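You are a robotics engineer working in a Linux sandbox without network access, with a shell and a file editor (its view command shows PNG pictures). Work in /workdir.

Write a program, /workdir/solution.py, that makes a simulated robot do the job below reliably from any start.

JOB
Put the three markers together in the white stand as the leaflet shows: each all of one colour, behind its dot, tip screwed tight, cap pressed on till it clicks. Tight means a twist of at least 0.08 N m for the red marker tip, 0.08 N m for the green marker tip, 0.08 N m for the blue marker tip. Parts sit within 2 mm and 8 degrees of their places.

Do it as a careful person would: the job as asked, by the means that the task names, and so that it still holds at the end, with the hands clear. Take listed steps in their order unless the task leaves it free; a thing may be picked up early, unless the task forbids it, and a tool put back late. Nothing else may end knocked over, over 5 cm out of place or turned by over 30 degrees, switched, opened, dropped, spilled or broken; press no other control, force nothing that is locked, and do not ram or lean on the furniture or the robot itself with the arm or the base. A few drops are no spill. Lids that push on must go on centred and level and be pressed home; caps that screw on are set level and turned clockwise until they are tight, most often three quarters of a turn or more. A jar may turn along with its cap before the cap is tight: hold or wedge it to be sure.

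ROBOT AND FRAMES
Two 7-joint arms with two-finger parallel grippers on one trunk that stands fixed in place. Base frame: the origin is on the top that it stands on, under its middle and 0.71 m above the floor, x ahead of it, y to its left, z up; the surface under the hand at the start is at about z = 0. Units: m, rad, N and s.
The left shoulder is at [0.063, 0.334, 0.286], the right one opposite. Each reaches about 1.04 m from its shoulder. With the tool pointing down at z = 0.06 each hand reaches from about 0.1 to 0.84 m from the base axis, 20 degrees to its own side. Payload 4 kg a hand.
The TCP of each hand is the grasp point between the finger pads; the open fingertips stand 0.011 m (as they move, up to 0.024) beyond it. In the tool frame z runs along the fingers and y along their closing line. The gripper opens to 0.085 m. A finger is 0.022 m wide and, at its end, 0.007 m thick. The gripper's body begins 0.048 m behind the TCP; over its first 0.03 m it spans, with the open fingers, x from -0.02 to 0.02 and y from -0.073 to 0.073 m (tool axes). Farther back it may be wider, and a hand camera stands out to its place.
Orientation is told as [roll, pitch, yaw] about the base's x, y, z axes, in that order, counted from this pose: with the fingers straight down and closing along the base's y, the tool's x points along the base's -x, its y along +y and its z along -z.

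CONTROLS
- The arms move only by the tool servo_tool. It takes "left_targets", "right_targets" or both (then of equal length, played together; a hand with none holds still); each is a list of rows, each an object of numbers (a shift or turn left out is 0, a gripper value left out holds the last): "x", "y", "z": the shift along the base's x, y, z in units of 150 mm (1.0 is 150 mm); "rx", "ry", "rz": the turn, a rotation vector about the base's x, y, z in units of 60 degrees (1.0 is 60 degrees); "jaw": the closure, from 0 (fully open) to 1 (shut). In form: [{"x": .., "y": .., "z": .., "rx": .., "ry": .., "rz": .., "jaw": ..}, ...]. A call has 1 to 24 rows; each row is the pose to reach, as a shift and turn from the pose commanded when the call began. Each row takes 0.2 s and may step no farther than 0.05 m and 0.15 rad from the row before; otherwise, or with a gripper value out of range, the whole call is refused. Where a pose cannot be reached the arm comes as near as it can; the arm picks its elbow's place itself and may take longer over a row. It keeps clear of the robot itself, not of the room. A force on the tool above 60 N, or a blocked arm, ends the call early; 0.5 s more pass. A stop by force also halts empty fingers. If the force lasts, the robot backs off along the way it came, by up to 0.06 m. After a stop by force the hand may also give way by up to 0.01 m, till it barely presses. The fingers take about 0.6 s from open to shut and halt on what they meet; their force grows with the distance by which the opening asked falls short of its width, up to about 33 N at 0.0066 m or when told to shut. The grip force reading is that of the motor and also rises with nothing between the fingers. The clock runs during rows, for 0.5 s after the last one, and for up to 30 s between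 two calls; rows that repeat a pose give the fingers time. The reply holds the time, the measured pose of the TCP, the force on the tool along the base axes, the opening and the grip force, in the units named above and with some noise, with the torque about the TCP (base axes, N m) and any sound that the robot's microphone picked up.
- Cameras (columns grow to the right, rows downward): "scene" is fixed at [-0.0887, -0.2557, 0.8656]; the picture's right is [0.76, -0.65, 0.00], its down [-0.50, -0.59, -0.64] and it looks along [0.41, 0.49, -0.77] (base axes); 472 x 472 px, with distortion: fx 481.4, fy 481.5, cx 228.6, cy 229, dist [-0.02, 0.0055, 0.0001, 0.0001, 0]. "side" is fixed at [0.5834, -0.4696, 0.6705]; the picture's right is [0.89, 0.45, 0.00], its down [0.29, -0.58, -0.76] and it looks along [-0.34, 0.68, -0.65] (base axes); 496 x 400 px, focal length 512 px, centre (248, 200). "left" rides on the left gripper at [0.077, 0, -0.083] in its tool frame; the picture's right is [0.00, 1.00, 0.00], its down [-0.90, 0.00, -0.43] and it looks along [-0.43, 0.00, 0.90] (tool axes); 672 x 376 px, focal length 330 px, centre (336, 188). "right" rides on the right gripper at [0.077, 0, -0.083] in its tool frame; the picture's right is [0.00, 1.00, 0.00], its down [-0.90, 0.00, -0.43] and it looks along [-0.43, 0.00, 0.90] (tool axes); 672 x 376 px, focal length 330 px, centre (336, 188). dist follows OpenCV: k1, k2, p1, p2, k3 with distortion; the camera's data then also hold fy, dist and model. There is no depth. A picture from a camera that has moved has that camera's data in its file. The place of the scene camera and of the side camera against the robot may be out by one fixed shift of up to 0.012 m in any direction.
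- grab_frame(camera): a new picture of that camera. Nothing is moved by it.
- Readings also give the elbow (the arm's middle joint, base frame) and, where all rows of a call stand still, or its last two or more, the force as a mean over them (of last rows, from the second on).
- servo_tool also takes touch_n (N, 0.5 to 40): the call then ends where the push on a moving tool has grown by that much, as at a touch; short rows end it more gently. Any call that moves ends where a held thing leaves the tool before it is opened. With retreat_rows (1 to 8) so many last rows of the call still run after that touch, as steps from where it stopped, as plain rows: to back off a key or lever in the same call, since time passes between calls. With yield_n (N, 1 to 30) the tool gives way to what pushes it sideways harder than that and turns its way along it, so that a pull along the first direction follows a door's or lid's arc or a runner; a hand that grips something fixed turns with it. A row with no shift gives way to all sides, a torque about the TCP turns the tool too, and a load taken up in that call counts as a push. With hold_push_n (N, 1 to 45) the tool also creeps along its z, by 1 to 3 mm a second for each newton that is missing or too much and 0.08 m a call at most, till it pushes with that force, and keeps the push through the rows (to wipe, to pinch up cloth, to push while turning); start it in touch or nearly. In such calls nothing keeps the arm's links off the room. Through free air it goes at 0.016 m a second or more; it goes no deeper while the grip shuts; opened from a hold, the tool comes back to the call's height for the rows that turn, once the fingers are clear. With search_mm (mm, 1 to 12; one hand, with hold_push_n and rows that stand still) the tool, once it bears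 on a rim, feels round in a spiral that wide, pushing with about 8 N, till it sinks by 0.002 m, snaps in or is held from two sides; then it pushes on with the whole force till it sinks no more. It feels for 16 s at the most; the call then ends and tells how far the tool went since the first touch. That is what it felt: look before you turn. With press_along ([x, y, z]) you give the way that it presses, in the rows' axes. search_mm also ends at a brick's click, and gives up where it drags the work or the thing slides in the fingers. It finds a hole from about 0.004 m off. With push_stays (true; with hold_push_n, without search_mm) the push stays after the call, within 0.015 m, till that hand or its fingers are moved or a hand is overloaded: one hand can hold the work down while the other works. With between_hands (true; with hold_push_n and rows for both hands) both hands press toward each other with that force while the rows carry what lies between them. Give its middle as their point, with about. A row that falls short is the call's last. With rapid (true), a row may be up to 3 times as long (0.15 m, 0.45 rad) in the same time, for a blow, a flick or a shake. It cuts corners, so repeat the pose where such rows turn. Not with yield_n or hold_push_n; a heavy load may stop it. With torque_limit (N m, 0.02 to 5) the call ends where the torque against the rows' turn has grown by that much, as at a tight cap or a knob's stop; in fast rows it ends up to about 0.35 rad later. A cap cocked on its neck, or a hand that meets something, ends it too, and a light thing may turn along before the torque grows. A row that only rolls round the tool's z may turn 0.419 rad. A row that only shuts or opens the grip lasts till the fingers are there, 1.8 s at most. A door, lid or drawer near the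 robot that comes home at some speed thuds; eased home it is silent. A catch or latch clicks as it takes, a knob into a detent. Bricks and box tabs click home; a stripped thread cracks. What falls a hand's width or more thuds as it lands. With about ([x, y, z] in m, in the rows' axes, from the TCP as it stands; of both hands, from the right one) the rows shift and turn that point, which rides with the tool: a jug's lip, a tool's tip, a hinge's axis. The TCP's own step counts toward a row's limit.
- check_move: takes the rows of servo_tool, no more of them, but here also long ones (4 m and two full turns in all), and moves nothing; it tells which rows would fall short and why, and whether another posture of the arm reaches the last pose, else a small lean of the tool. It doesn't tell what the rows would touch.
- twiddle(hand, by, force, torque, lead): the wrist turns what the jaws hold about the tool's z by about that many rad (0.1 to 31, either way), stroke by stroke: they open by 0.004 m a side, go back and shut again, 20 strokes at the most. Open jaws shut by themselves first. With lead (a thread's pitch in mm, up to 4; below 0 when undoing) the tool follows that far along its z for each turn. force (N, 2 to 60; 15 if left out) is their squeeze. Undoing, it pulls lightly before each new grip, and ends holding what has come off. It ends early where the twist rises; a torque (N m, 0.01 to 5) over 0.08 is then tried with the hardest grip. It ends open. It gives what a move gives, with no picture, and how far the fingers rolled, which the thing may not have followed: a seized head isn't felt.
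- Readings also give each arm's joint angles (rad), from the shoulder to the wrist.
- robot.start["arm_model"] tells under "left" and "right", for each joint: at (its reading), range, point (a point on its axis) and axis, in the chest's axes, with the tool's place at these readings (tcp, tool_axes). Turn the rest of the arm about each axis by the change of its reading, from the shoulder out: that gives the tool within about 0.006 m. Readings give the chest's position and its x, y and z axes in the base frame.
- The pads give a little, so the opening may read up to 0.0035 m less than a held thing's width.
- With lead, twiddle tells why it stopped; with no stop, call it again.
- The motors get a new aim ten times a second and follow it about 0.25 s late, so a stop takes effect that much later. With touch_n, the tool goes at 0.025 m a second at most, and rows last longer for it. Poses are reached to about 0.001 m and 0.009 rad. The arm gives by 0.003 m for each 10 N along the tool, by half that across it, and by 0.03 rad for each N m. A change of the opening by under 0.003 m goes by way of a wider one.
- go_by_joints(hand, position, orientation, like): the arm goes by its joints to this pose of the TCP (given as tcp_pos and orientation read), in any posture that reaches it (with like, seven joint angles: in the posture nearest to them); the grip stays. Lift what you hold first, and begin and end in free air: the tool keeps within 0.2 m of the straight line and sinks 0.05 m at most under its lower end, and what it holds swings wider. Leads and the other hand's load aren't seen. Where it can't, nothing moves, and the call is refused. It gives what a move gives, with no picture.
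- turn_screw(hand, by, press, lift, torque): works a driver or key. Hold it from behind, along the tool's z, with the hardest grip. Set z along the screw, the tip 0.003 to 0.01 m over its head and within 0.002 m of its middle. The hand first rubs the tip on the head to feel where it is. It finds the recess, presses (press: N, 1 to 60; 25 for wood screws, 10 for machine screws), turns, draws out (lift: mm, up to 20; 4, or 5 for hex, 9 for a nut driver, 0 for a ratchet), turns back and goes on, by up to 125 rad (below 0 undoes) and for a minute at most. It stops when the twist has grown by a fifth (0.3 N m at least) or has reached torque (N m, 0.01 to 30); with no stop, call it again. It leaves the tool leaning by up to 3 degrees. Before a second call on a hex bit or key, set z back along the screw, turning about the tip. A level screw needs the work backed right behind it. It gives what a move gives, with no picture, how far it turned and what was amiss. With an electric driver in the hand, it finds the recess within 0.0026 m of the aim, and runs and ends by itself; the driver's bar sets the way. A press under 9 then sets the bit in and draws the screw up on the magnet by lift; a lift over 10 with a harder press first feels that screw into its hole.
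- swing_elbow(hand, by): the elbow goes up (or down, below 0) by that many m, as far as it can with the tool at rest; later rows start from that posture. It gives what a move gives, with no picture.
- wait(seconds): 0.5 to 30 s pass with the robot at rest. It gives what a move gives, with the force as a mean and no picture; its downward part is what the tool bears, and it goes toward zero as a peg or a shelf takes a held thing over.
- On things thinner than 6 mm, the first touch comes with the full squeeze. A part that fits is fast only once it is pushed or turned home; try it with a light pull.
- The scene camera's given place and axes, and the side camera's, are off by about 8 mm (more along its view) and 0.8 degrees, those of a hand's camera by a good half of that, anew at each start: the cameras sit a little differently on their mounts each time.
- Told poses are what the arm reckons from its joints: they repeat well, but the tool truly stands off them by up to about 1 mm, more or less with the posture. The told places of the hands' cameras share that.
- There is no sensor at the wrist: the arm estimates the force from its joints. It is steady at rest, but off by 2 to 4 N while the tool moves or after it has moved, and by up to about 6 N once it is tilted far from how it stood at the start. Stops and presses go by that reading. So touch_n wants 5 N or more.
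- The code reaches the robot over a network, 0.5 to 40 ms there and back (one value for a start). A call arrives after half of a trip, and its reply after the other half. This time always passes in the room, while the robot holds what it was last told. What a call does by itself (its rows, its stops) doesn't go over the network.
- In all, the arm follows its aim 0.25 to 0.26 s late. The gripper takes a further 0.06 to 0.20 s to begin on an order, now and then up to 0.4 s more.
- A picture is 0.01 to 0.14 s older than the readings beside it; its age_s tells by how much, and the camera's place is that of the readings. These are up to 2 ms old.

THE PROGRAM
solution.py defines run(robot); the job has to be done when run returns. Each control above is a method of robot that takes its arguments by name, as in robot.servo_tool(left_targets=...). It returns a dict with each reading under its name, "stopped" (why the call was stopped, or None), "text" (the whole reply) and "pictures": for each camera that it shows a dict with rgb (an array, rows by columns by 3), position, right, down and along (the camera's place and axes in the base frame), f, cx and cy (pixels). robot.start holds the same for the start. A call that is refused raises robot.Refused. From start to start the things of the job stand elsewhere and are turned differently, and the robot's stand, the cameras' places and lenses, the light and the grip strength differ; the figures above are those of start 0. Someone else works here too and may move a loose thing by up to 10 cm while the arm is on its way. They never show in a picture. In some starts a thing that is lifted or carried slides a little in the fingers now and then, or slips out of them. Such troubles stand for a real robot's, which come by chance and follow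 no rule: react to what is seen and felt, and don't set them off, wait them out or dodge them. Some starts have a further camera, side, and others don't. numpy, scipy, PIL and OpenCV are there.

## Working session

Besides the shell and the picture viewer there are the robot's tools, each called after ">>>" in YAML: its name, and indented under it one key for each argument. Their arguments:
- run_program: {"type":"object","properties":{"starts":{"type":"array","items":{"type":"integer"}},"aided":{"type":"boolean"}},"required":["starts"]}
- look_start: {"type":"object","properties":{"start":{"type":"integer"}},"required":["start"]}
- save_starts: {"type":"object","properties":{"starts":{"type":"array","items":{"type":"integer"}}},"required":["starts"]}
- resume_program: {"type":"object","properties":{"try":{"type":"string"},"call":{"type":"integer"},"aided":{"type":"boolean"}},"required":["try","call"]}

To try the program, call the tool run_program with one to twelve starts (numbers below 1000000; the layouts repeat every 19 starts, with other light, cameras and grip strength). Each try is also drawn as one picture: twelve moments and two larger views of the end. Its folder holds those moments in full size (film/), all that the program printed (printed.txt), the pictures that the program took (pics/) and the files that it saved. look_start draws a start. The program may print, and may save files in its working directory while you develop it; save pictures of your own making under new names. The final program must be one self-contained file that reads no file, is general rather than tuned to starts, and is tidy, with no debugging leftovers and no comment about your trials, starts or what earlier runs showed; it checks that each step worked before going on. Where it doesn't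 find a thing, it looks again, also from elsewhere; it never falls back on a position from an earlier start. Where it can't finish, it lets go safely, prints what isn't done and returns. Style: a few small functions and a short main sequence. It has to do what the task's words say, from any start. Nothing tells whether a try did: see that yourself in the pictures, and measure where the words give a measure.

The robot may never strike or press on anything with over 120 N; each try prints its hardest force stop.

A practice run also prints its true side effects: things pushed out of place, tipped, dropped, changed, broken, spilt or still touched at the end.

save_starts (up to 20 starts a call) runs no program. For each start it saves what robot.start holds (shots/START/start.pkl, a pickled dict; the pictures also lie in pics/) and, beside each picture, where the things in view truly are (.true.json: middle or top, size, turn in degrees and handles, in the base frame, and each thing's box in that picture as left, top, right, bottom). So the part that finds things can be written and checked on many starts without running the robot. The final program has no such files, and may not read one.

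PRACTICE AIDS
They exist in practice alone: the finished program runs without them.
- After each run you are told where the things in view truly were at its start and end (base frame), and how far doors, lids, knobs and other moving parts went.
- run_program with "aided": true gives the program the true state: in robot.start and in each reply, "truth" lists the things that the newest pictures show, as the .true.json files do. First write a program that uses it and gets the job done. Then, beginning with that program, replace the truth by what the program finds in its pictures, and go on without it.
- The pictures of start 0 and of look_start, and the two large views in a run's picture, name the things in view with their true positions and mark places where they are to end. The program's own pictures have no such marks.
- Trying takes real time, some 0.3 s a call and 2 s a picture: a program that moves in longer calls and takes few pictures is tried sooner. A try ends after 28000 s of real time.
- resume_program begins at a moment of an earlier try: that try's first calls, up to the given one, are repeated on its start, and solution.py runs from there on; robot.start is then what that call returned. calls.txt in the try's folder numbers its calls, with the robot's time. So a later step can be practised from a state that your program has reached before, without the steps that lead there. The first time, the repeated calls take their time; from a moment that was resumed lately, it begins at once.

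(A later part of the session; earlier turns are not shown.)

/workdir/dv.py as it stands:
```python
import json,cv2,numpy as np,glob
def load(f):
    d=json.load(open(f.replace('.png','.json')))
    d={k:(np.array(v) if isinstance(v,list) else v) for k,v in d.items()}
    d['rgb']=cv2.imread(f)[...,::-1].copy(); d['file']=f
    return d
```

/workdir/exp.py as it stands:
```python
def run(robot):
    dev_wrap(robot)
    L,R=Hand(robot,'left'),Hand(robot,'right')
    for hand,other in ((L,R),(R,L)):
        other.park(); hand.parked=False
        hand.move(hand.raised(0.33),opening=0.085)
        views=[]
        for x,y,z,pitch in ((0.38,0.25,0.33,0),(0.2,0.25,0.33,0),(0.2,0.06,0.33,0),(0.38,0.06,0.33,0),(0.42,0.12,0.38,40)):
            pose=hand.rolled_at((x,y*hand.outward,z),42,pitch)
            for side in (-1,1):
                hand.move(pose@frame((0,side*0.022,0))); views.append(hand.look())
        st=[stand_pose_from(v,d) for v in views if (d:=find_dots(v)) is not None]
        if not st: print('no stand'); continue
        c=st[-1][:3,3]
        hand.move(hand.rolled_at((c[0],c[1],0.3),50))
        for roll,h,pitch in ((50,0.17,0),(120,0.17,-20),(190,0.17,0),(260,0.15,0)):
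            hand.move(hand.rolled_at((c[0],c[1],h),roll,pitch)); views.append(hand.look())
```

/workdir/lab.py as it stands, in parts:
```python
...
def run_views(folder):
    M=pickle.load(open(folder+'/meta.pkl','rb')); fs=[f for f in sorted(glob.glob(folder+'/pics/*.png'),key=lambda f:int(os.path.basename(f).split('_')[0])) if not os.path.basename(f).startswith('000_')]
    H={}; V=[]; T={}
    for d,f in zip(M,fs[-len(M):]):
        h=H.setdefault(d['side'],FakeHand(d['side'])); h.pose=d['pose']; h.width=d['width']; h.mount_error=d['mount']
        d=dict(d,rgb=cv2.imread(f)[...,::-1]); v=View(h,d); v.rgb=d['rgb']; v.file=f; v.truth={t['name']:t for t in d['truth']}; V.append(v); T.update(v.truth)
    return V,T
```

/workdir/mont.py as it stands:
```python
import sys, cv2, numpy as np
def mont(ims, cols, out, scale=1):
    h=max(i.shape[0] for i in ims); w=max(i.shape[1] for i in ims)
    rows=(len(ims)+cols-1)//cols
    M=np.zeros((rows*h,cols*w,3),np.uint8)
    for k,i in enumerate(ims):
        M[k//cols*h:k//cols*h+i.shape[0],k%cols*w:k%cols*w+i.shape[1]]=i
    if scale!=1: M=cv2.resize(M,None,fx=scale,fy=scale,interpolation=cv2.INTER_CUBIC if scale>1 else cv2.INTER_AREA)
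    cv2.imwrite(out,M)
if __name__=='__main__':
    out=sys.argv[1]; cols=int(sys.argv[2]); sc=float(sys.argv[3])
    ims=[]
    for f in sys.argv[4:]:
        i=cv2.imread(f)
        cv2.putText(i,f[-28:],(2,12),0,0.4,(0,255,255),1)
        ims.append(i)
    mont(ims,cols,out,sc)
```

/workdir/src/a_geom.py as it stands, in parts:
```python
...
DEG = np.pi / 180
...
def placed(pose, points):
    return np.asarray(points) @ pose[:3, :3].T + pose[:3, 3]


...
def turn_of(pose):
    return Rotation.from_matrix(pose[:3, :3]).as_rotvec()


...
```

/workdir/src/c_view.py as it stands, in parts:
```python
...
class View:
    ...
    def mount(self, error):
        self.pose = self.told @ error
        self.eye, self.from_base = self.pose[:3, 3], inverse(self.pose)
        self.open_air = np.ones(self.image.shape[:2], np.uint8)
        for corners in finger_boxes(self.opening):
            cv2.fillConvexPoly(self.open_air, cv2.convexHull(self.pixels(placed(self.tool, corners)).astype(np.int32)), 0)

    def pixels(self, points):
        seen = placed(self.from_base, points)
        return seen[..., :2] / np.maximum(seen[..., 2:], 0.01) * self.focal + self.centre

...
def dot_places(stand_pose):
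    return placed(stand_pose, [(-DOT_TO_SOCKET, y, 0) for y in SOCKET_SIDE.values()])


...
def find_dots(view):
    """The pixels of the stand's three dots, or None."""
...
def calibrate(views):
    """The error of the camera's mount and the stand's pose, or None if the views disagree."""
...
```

```bash
cd /workdir; grep -v "view" runs/010_start17/log.txt | cut -c1-190 | awk 'NR%2==1' | head -24; cat > tmp/t9.py <<'E'
from lab import *
for s in (5,12,15,17):
    V,T=run_views(f'runs/010_start{s}')
    for side in ('left','right'):
        W=[v for v in V if v.hand.side==side]; e,st=calibrate(W)
        for v in W: v.mount(e)
        res=np.array([v.pixels(dot_places(st))-find_dots(v) for v in W if find_dots(v) is not None])
        c=placed(st,(-0.0065,0,0))
        print(s,side,''.join('x' if find_dots(v) is not None else '.' for v in W),np.round(e[:3,3]*1000,1),np.round(turn_of(e)/DEG,2),'res',round(res.std(),2),round(abs(res).max(),2),np.round((c-T['marker stand']['centre'])*1000-(0,0,13),1))
mont([v.rgb[...,::-1] for v in V[::2]],4,'tmp/m.png',0.72)
E
python3 tmp/t9.py
```

```text
      . mv r 3.7 [0.3281, -0.5352, 0.3298] [0, 0, -105] F [-1.7, 0.5, 0.1] w 0.0853 j -1.0 0.1 -0.4 1.7 0.0 1.4 1.9  
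      . mv l 5.7 [0.3898, 0.231, 0.3298] [0, 0, 27] F [1.7, 0.7, -0.1] w 0.0853 j -0.2 0.1 -0.6 1.7 0.1 1.4 2.3  
      . mv l 10.0 [0.2035, 0.2282, 0.3293] [0, 0, 11] F [1.7, 1.1, 1.3] w 0.0853 j -0.2 -0.4 -0.5 2.0 -0.2 1.5 2.8  
      . mv l 15.2 [0.1918, 0.0407, 0.3296] [0, 0, -21] F [0.0, 2.4, -0.3] w 0.0853 j 0.2 0.1 -1.0 1.7 0.1 1.4 2.3  
      . mv l 20.8 [0.3805, 0.0383, 0.33] [0, 0, 1] F [0.1, 2.0, 1.7] w 0.0853 j 0.2 0.4 -0.8 1.4 0.3 1.4 2.1  
      . mv l 26.2 [0.424, 0.0995, 0.3796] [0, -40, 11] F [-0.4, -0.8, 0.7] w 0.0853 j 0.3 0.1 -0.8 1.8 0.8 1.2 1.6  
      . mv l 30.8 [0.257, 0.06, 0.2998] [0, 0, -4] F [0.6, 1.6, 0.7] w 0.0853 j 0.3 0.1 -0.8 1.8 0.1 1.3 2.2  
      . mv l 35.4 [0.2572, 0.0602, 0.1696] [0, 20, 66] F [-0.1, 0.2, -0.1] w 0.0853 j 0.1 0.3 -0.6 2.2 -0.3 0.6 1.5  
      . mv l 42.3 [0.2578, 0.0605, 0.1496] [0, 0, -154] F [2.2, 0.1, 1.4] w 0.0853 j 1.0 0.3 0.0 2.1 -0.0 0.8 -1.4  
      . mv r 47.9 [0.3285, -0.5347, 0.3299] [0, 0, -104] F [-0.5, 0.2, 0.3] w 0.0853 j -1.0 0.1 -0.4 1.7 0.0 1.4 1.9  
      . mv r 52.2 [0.3905, -0.2305, 0.3301] [0, 0, -27] F [-2.3, 0.3, -0.4] w 0.0853 j -0.5 0.2 -0.9 1.7 0.1 1.4 2.2  
      . mv r 56.5 [0.2042, -0.228, 0.3298] [0, 0, -11] F [-0.9, 0.1, 1.1] w 0.0853 j -0.3 -0.4 -0.5 2.0 -0.2 1.5 2.8  
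      . mv r 61.6 [0.1927, -0.0399, 0.3298] [0, 0, 21] F [-0.4, -0.7, 0.5] w 0.0853 j 0.1 0.1 -1.1 1.7 0.1 1.4 2.3  
      . mv r 66.1 [0.381, -0.0392, 0.3294] [0, 0, -2] F [-1.1, -0.1, 0.8] w 0.0853 j 0.2 0.4 -0.9 1.4 0.3 1.5 2.1  
      . mv r 72.1 [0.4245, -0.0993, 0.3803] [0, -40, -11] F [-0.3, 2.1, 0.9] w 0.0853 j 0.2 0.1 -0.9 1.8 0.8 1.2 1.6  
      . mv r 76.8 [0.2514, 0.0549, 0.1702] [0, 0, 14] F [-0.9, 0.4, 0.6] w 0.0853 j 0.5 0.6 -0.9 1.8 0.6 1.1 1.7  
      . mv r 84.1 [0.2519, 0.0548, 0.1699] [0, 0, -127] F [-1.5, 0.6, 0.9] w 0.0853 j 0.9 0.5 -0.3 1.8 0.2 0.9 -0.3  
5 left ....xx....xxxx [ 1.7 -0.4 -0.6] [ 0.    0.06 -0.52] res 0.13 0.27 [-1.2 -0.9 -0.7]
5 right ..xxxx....xxxx [-1.5  3.1 -6.4] [ 0.15  0.4  -0.56] res 0.12 0.25 [-1.4  0.7  0.2]
12 left ..xxxx....xxxx [-4.9  1.1 -0.3] [-0.77 -0.11 -0.12] res 0.12 0.27 [-1.7  0.2 -0.2]
12 right ....xx....xxxx [3.6 4.2 7.9] [0.02 0.13 0.38] res 0.11 0.25 [-0.5 -0.5  0.5]
15 left ..xxxxxx..xxxx [ 4.3  1.1 -5.3] [-0.26  0.6   0.02] res 0.21 1.05 [-1.6 -0.7 -0.5]
15 right ....xx....xxxx [-0.7  0.8 -7.3] [-0.48  0.13  0.  ] res 0.13 0.31 [-0.9  0.7 -0.3]
17 left ..xxxx....xxxx [-1.3 -4.2 -0.8] [-0.08  0.09 -0.57] res 0.16 0.35 [-1.6  0.2 -0.9]
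17 right ...xxx....xxxx [ 2.4  3.8 -0.4] [-0.3  -0.09  0.03] res 0.24 0.58 [ 0.1 -0.8  0.1]
```

View /workdir/tmp/m.png

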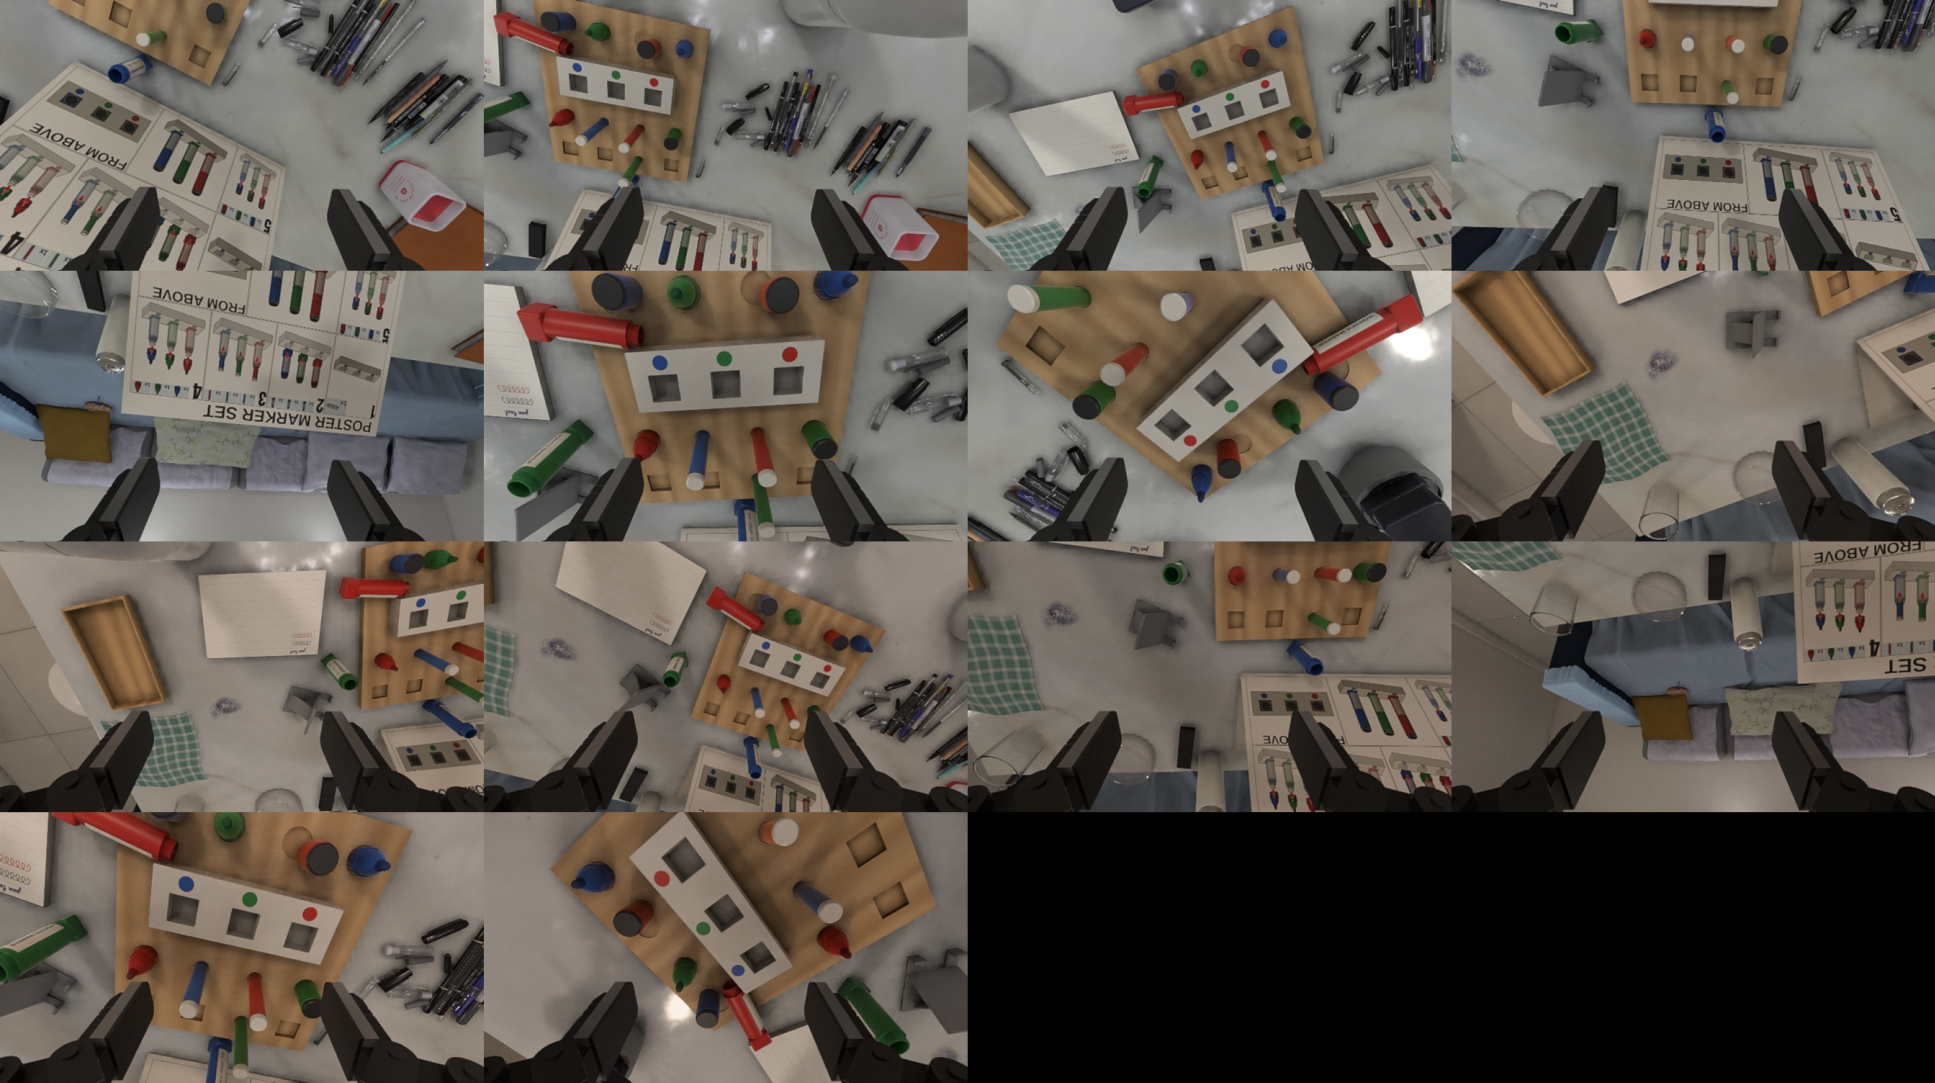

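```bash
cd /workdir; ls; ls src tmp runs; wc -l src/*.py exp.py lab.py; cat src/a_geom.py src/b_shapes.py
```

```text
ba0.py
build.sh
data
devlib.py
dv.py
exp.py
lab.py
mont.py
pics
py
runs
shots
solution.py
src
start0
tmp
truth.py
runs:
002_start0
003_start0
004_start0
005_start0
006_start0
007_start0
007_start1
007_start5
007_start9
008_start10
008_start11
008_start2
008_start3
008_start4
008_start6
008_start7
008_start8
009_start12
009_start13
009_start14
009_start15
009_start16
009_start17
009_start18
010_start12
010_start15
010_start17
010_start5

src:
a_geom.py
b_shapes.py
c_view.py
d_fit.py
dev.py
e_search.py
m_hand.py

tmp:
a.png
a.txt
b.png
b.txt
col.py
crop.py
dims.py
m.png
mount0.pkl
run5.sh
t1.py
t2.py
t3.py
t4.py
t5.py
t6.py
t7.py
t8.py
t9.py
v7.py
v8.py
   88 src/a_geom.py
   89 src/b_shapes.py
  114 src/c_view.py
  112 src/d_fit.py
   31 src/dev.py
  103 src/e_search.py
  136 src/m_hand.py
   17 exp.py
   54 lab.py
  744 total
"""Puts three poster markers together in their stand: barrels, cartridges, tips, caps.

Both hand cameras calibrate themselves on the stand. Parts are found by fitting their shapes to
the pictures, and are looked at again before each grasp, in the hand and after each step.
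"""
import itertools
from dataclasses import dataclass

import cv2
import numpy as np
from scipy import ndimage
from scipy.optimize import least_squares
from scipy.spatial.transform import Rotation

MM = 0.001
DEG = np.pi / 180
UP = np.array([0.0, 0.0, 1.0])
COLOURS = ("red", "green", "blue")


class Trouble(Exception):
    """A step did not go as it should."""


# ---------------------------------------------------------------- poses (4 x 4 matrices)

def frame(position=(0, 0, 0), turn=(0, 0, 0)):
    pose = np.eye(4)
    pose[:3, :3] = cv2.Rodrigues(np.array(turn, float))[0]
    pose[:3, 3] = position
    return pose


def inverse(pose):
    return np.linalg.inv(pose)


def placed(pose, points):
    return np.asarray(points) @ pose[:3, :3].T + pose[:3, 3]


def shifted(pose, shift):
    return frame(shift) @ pose


def turn_of(pose):
    return Rotation.from_matrix(pose[:3, :3]).as_rotvec()


def length(vector):
    return np.linalg.norm(vector, axis=-1)


def unit(vector):
    return vector / np.maximum(length(vector), 1e-12)[..., None]


def wrapped(angle):
    return (angle + np.pi) % (2 * np.pi) - np.pi


def turn_between(a, b):
    """The shortest turn that takes the direction a to the direction b."""
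    normal = np.cross(a, b)
    if length(normal) < 1e-9 and np.dot(a, b) < 0:
        return np.array([np.pi, 0, 0])
    return unit(normal) * np.arctan2(length(normal), np.dot(a, b))


def tilt_of(pose):
    return np.arccos(np.clip(pose[2, 2], -1, 1))


def yaw_of(pose):
    return np.arctan2(pose[1, 0], pose[0, 0])


FINGERS_DOWN = frame(turn=(0, np.pi, 0))


def tool_pose(position, yaw=0.0, lean=(0, 0, 0)):
    return frame(position, lean) @ frame(turn=UP * yaw) @ FINGERS_DOWN


def yaw_and_lean(tool):
    lean = turn_between(-UP, tool[:3, 2])
    return yaw_of(frame(turn=-lean) @ tool @ FINGERS_DOWN), lean


# ---------------------------------------------------------------- shapes, as convex pieces

OWN, WHITE, BLACK = "own", "white", "black"
PAINTS = COLOURS + (WHITE, BLACK)
STAND_TOP = 0.042
BOARD_TOP = 0.016
SOCKET_SIDE = {"red": 0.058, "green": 0.0, "blue": -0.058}
DOT_TO_SOCKET = 0.0245


def ring(height, radius, angles=np.arange(24) * 15 * DEG):
    return np.c_[radius * np.cos(angles), radius * np.sin(angles), np.full(len(angles), height)] * MM


def square(height, half):
    corner = np.arctan2(half - 1.4, half)
    return ring(height, half / np.cos(corner), np.add.outer(np.arange(4) * np.pi / 2, (-corner, corner)).ravel())


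def box(x, y, z):
    return np.array(list(itertools.product(x, y, z)), float)


def piece(paint, *rings, facing=None):
    return paint, np.vstack(rings), facing


def label_strip(first):
    edges = np.array([first, first + 28.25]) * DEG
    return piece(WHITE, ring(25.7, 12.9, edges), ring(82, 12.9, edges), facing=unit(ring(0, 1, edges).sum(0)))


# A part's z runs up from its bottom; a barrel's label and the stand's dots are toward their -x.
SHAPES = {
    "barrel": [piece(OWN, square(0, 11.2), square(2, 12.6), square(18.6, 12.6)),
               piece(OWN, ring(18.6, 12.9), ring(88, 12.9)),
               piece(OWN, ring(88, 10), ring(97.3, 10)),
               *(label_strip(113.5 + 28.25 * k) for k in range(4))],
    "cartridge": [piece(WHITE, ring(0, 7.4), ring(0.8, 7.95), ring(6.1, 7.95)),
                  piece(OWN, ring(6.1, 7.75), ring(81.9, 7.75)),
                  piece(WHITE, ring(81.9, 7.95), ring(87.2, 7.95), ring(88, 7.4))],
    "tip": [piece(OWN, ring(0, 12.3), ring(0.8, 12.8), ring(15.3, 12.8), ring(16, 12.3)),
            piece(OWN, ring(16, 11.2), ring(25, 11.2), ring(37.7, 5.2)),
            piece(OWN, ring(37.7, 3.8), ring(44.7, 3.8), ring(47.4, 2.8), ring(48.6, 1))],
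    "cap": [piece(OWN, ring(0, 12.9), ring(36.7, 12.9)),
            piece(BLACK, ring(36.7, 12.5), ring(39.8, 12.5), ring(42, 10.4))],
    "stand": [piece(WHITE, box((-0.0365, 0.0235), (-0.088, 0.088), (-0.026, 0))),
              *(piece(colour, ring(0, 6.7) + (-DOT_TO_SOCKET, y, 0), facing=UP) for colour, y in SOCKET_SIDE.items())],
}


@dataclass(eq=False)
class Thing:
    kind: str
    colour: str = ""
    pose: np.ndarray = None
    seated: bool = False
    sunk_to: float = -1.0

    def __str__(self):
        return f"{self.colour} {self.kind}".strip()

    @property
    def size(self):
        return max(points[:, 2].max() for _, points, _ in SHAPES[self.kind])

    @property
    def middle(self):
        return placed(self.pose, UP * self.size / 2)

    def at(self, pose, sunk_to=-1.0):
        return Thing(self.kind, self.colour, pose, sunk_to=sunk_to)


def fingertips(opening):
    """How far the fingers reach beyond the TCP."""
    return np.sqrt(0.0575 ** 2 - (opening / 2 - 0.0055) ** 2) - 0.033


def finger_boxes(opening):
    """The moving parts of the gripper in the tool's frame."""
    half, end = opening / 2, fingertips(opening)
    return [box((-wide, wide), (side * (half + inner), side * (half + outer)), (end - back, end - front))
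            for side in (-1, 1)
            for wide, inner, outer, front, back in ((0.011, 0, 0.008, 0, 0.02), (0.011, 0, 0.013, 0.02, 0.04),
                                                    (0.014, 0.002, 0.031, 0.038, 0.058),
                                                    (0.02, -0.002, 0.016, 0.05, 0.09))]
```

```bash
cd /workdir; cat src/c_view.py src/d_fit.py
```

```text
# ---------------------------------------------------------------- pictures

def ramp(value, low, high):
    return np.clip((value - low) / (high - low), 0, 1)


def balanced(rgb):
    """The picture scaled so that the grey table comes out at about 1 in each channel."""
    image = rgb.astype(np.float32)
    samples = cv2.blur(image, (5, 5))[::4, ::4].reshape(-1, 3)
    top, level = samples.max(1), samples.mean(1)
    grey = (samples.min(1) > 0.7 * top) & (level > np.median(level)) & (top < 245)
    return image / np.median(samples[grey] if grey.sum() > 100 else level[:, None], axis=0)


def paint_masks(image):
    r, g, b = cv2.split(cv2.GaussianBlur(image, (0, 0), 0.8))
    top, least = np.maximum.reduce([r, g, b]), np.minimum.reduce([r, g, b])
    tints = np.minimum([r - g, g - (r + b) / 2, b - 1.5 * g + r / 2], [r - 2 * g + b, g - b, 2 * b - 1.6 * r])
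    plain = ramp((top - least) / (top + 0.15), 0.38, 0.24)
    return [*ramp(tints / (top + 0.08), 0.07, 0.22), plain * ramp(top, 0.35, 0.6), plain * ramp(top, 0.8, 0.55)]


class View:
    """A picture from a hand's camera."""

    def __init__(self, hand, picture):
        self.hand, self.tool, self.opening = hand, hand.pose, hand.width
        axes = np.transpose([picture["right"], picture["down"], picture["along"]])
        self.told = frame(picture["position"], Rotation.from_matrix(axes).as_rotvec())
        self.focal, self.centre = picture["f"], np.array([picture["cx"], picture["cy"]]) - 0.5
        self.image = balanced(picture["rgb"])
        self.masks = paint_masks(self.image)
        self.size = np.array(self.image.shape[1::-1])
        self.mount(hand.mount_error)

    def mount(self, error):
        self.pose = self.told @ error
        self.eye, self.from_base = self.pose[:3, 3], inverse(self.pose)
        self.open_air = np.ones(self.image.shape[:2], np.uint8)
        for corners in finger_boxes(self.opening):
            cv2.fillConvexPoly(self.open_air, cv2.convexHull(self.pixels(placed(self.tool, corners)).astype(np.int32)), 0)

    def pixels(self, points):
        seen = placed(self.from_base, points)
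        return seen[..., :2] / np.maximum(seen[..., 2:], 0.01) * self.focal + self.centre

    def on_level(self, pixels, height):
        rays = np.c_[(pixels - self.centre) / self.focal, np.ones(len(pixels))] @ self.pose[:3, :3].T
        return self.eye + rays * ((height - self.eye[2]) / np.minimum(rays[:, 2], -0.05))[:, None]


def looked_up(image, pixels, outside=0):
    """The image's values at the nearest pixels."""
    u, v = np.rint(pixels[..., 0]).astype(int), np.rint(pixels[..., 1]).astype(int)
    inside = (u >= 0) & (u < image.shape[1]) & (v >= 0) & (v < image.shape[0])
    return np.where(inside, image[v * inside, u * inside], outside)


def sampled(image, pixels):
    return cv2.remap(image, pixels.astype(np.float32), None, cv2.INTER_LINEAR, borderMode=cv2.BORDER_REPLICATE)


# ---------------------------------------------------------------- the stand, and calibration on its dots

def dot_places(stand_pose):
    return placed(stand_pose, [(-DOT_TO_SOCKET, y, 0) for y in SOCKET_SIDE.values()])


def round_spots(view, mask):
    """The pixels of the dot-sized spots of a colour that have white around them."""
    count, labels, stats, middles = cv2.connectedComponentsWithStats((mask > 0.9).astype(np.uint8))
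    spots, rim = [], ring(0, 9.5)
    for area, middle, place in zip(stats[1:, 4], middles[1:], view.on_level(middles[1:], STAND_TOP)):
        expected = cv2.contourArea(view.pixels(place + ring(0, 6.7)).astype(np.float32))
        if 0.6 < area / (expected + 1) < 1.7 and looked_up(view.masks[3], view.pixels(place + rim)).mean() > 0.6:
            spots.append(middle)
    return spots


def find_dots(view):
    """The pixels of the stand's three dots, or None."""
    for pixels in itertools.product(*(round_spots(view, mask) for mask in view.masks[:3])):
        red, green, blue = view.on_level(np.array(pixels), STAND_TOP)
        if length(red + blue - 2 * green) < 6 * MM and abs(length(red - blue) - 0.116) < 0.012:
            return np.array(pixels)
    return None


def stand_pose_from(view, pixels):
    red, green, blue = view.on_level(pixels, STAND_TOP)
    yaw = np.arctan2(*(red - blue)[1::-1]) - np.pi / 2
    return frame(green, UP * yaw) @ frame((DOT_TO_SOCKET, 0, 0))


def calibrate(views):
    """The error of the camera's mount and the stand's pose, or None if the views disagree."""
    sightings = [(view, dots) for view in views if (dots := find_dots(view)) is not None]
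    if len(sightings) < 4:
        return None
    first = stand_pose_from(*sightings[-1])

    def misses(x):
        dots = dot_places(first @ frame(x[6:9], UP * x[9]))
        seen = [placed(inverse(view.told @ frame(x[:3], x[3:6])), dots) for view, _ in sightings]
        errors = [at[:, :2] / at[:, 2:] * view.focal + view.centre - pixels for at, (view, pixels) in zip(seen, sightings)]
        return np.r_[np.ravel(errors), x[:3] / 0.03, x[8] / 0.002]

    best = least_squares(misses, np.zeros(10), loss="soft_l1", f_scale=0.5, x_scale=0.01)
    if np.percentile(np.abs(best.fun), 90) > 1.2:
        return None
    return frame(best.x[:3], best.x[3:6]), first @ frame(best.x[6:9], UP * best.x[9])


# ---------------------------------------------------------------- fitting shapes to pictures

def outlines(view, thing):
    """For each piece that may show: distance, paint, and its outline as points and as pixels."""
    found = []
    for paint, points, facing in SHAPES[thing.kind]:
        points = placed(thing.pose, points)
        to_eye = view.eye - points.mean(0)
        if facing is not None and np.dot(thing.pose[:3, :3] @ facing, to_eye) <= 0:
            continue
        if np.dot(to_eye, view.pose[:3, 2]) > -0.04 or points[:, 2].max() < thing.sunk_to + MM:
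            continue
        points[:, 2] = np.maximum(points[:, 2], thing.sunk_to)
        pixels = view.pixels(points)
        hull = cv2.convexHull(pixels.astype(np.float32), returnPoints=False)[:, 0]
        distance = length(to_eye) - 0.02 * (facing is not None) + (thing.kind == "stand") * (1 + (facing is None))
        found.append((distance, PAINTS.index(thing.colour if paint == OWN else paint), points[hull], pixels[hull],
                      thing.sunk_to))
    return found


def drawn(view, pieces):
    """A picture of which piece shows where, counted from 1."""
    picture = np.zeros(view.open_air.shape, np.uint8)
    for number in np.argsort([-piece[0] for piece in pieces]):
        cv2.fillConvexPoly(picture, np.rint(pieces[number][3] * 16).astype(np.int32), int(number) + 1, shift=4)
    return picture


def visible_edges(view, own, others):
    """Points on the outlines where the paint changes: 3D points, pixels, outward normals, paints."""
    picture = drawn(view, own + others)
    paint_of = np.array([-1] + [piece[1] for piece in own + others])
    found = [np.zeros((0, 8))]
    for number, (_, paint, points, pixels, sunk_to) in enumerate(own):
        sides = np.roll(pixels, -1, 0) - pixels
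        along = np.r_[0, np.cumsum(length(sides))]
        at = np.interp(np.arange(1, along[-1], max(2.5, along[-1] / 120)), along, np.arange(len(along)))
        side, share = at.astype(int), at[:, None] % 1
        points = points[side] * (1 - share) + np.roll(points, -1, 0)[side] * share
        pixels, normals = view.pixels(points), unit(sides[side] @ [[0, -1], [1, 0]])
        across = pixels + np.array([-1.5, 1.6, 3])[:, None, None] * normals
        showing = looked_up(picture, across)
        good = (showing[0] == number + 1) & (paint_of[showing[1:]] != paint).all(0)
        good &= looked_up(view.open_air, across).all(0) & (points[:, 2] > sunk_to + MM)
        found.append(np.c_[points, pixels, normals, np.full(len(at), paint)][good])
    return np.vstack(found)


def edge_offsets(view, edges, reach):
    """How far outward each edge truly lies, in pixels, and how clearly it shows."""
    steps = np.arange(-reach - 3, reach + 4)
    lines = edges[:, None, 3:5] + steps[:, None] * edges[:, None, 5:7]
    colours = sampled(view.image, lines)
    mask = sum((edges[:, 7:] == paint) * sampled(view.masks[paint], lines) for paint in np.unique(edges[:, 7]).astype(int))
    inner, outer = slice(1, -5), slice(5, -1)
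    change = np.sqrt(colours[:, 4:-2]) - np.sqrt(colours[:, 2:-4])
    clarity = np.clip(1.5 * (mask[:, inner] - mask[:, outer]), 0, 1) * np.tanh(length(change) / 0.15)
    best = np.argmax(clarity * length(change) * np.exp(-0.5 * (steps[3:-3] / reach) ** 2), axis=1)
    rows = np.arange(len(edges))
    near = colours[rows[:, None], best[:, None] + np.arange(7)]
    slopes = np.einsum("nkc,nc->nk", np.diff(near, axis=1), near[:, 5] - near[:, 1])
    slopes = np.maximum(slopes - 0.3 * slopes.max(1, keepdims=True), 1e-9)
    return best - reach + slopes @ np.arange(-2.5, 3) / slopes.sum(1), clarity[rows, best]


def fit(views, things, doubt, others=(), axes=np.eye(3), reaches=(8, 5, 3, 2, 2)):
    """Moves the things as one till their outlines lie on the pictures' edges.

    doubt: how far they may be off, along and about the axes, in mm and degrees.
    """
    doubt = np.array(doubt) * np.repeat([MM, DEG], 3)
    backdrops = [[piece for other in others for piece in outlines(view, other)] for view in views]
    total = np.zeros(6)
    for reach in reaches:
        middle, equations = things[0].middle, [np.zeros((0, 8))]
        for view, backdrop in zip(views, backdrops):
            edges = visible_edges(view, [piece for thing in things for piece in outlines(view, thing)], backdrop)
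            if len(edges):
                points, normals = edges[:, :3], edges[:, 5:7]
                seen = placed(view.from_base, points)
                pull = np.c_[normals, -(normals * seen[:, :2]).sum(1) / seen[:, 2]] * view.focal / seen[:, 2:]
                pull = pull @ view.pose[:3, :3].T
                equations.append(np.c_[pull @ axes, np.cross(points - middle, pull) @ axes,
                                       np.transpose(edge_offsets(view, edges, reach))])
        equations, step = np.vstack(equations), np.zeros(6)
        slopes, offsets, clarity = equations[:, :6] * doubt, equations[:, 6], equations[:, 7]
        for scale in (reach, reach / 2, reach / 3, reach / 3):
            weighted = slopes.T * clarity / (1 + ((offsets - slopes @ step) / scale) ** 2) ** 2
            step = np.linalg.solve(weighted @ slopes + np.eye(6), weighted @ offsets - total)
        total, step = total + step, step * doubt
        motion = frame(middle + axes @ step[:3], axes @ step[3:]) @ frame(-middle)
        for thing in things:
            thing.pose = motion @ thing.pose


def likeness(views, thing, others=()):
    """How well the pictures bear a thing out (0 to 1), and how many points of its outline show."""
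    edge_hits, area_hits = [[]], [[]]
    for view in views:
        own, backdrop = outlines(view, thing), [piece for other in others for piece in outlines(view, other)]
        edges = visible_edges(view, own, backdrop)
        edges = edges[edges[:, 7] < len(COLOURS)]
        if len(edges):
            offsets, clarity = edge_offsets(view, edges, 3)
            edge_hits.append(ramp(clarity, 0.05, 0.3) * ramp(np.abs(offsets), 2.0, 1.0))
            picture = drawn(view, own + backdrop) * view.open_air
            area_hits += [view.masks[piece[1]][picture == number + 1] for number, piece in enumerate(own)]
    edge_hits, area_hits = np.concatenate(edge_hits), np.concatenate(area_hits)
    return (edge_hits.mean() * area_hits.mean() if len(edge_hits) else 0.0), len(edge_hits)
```

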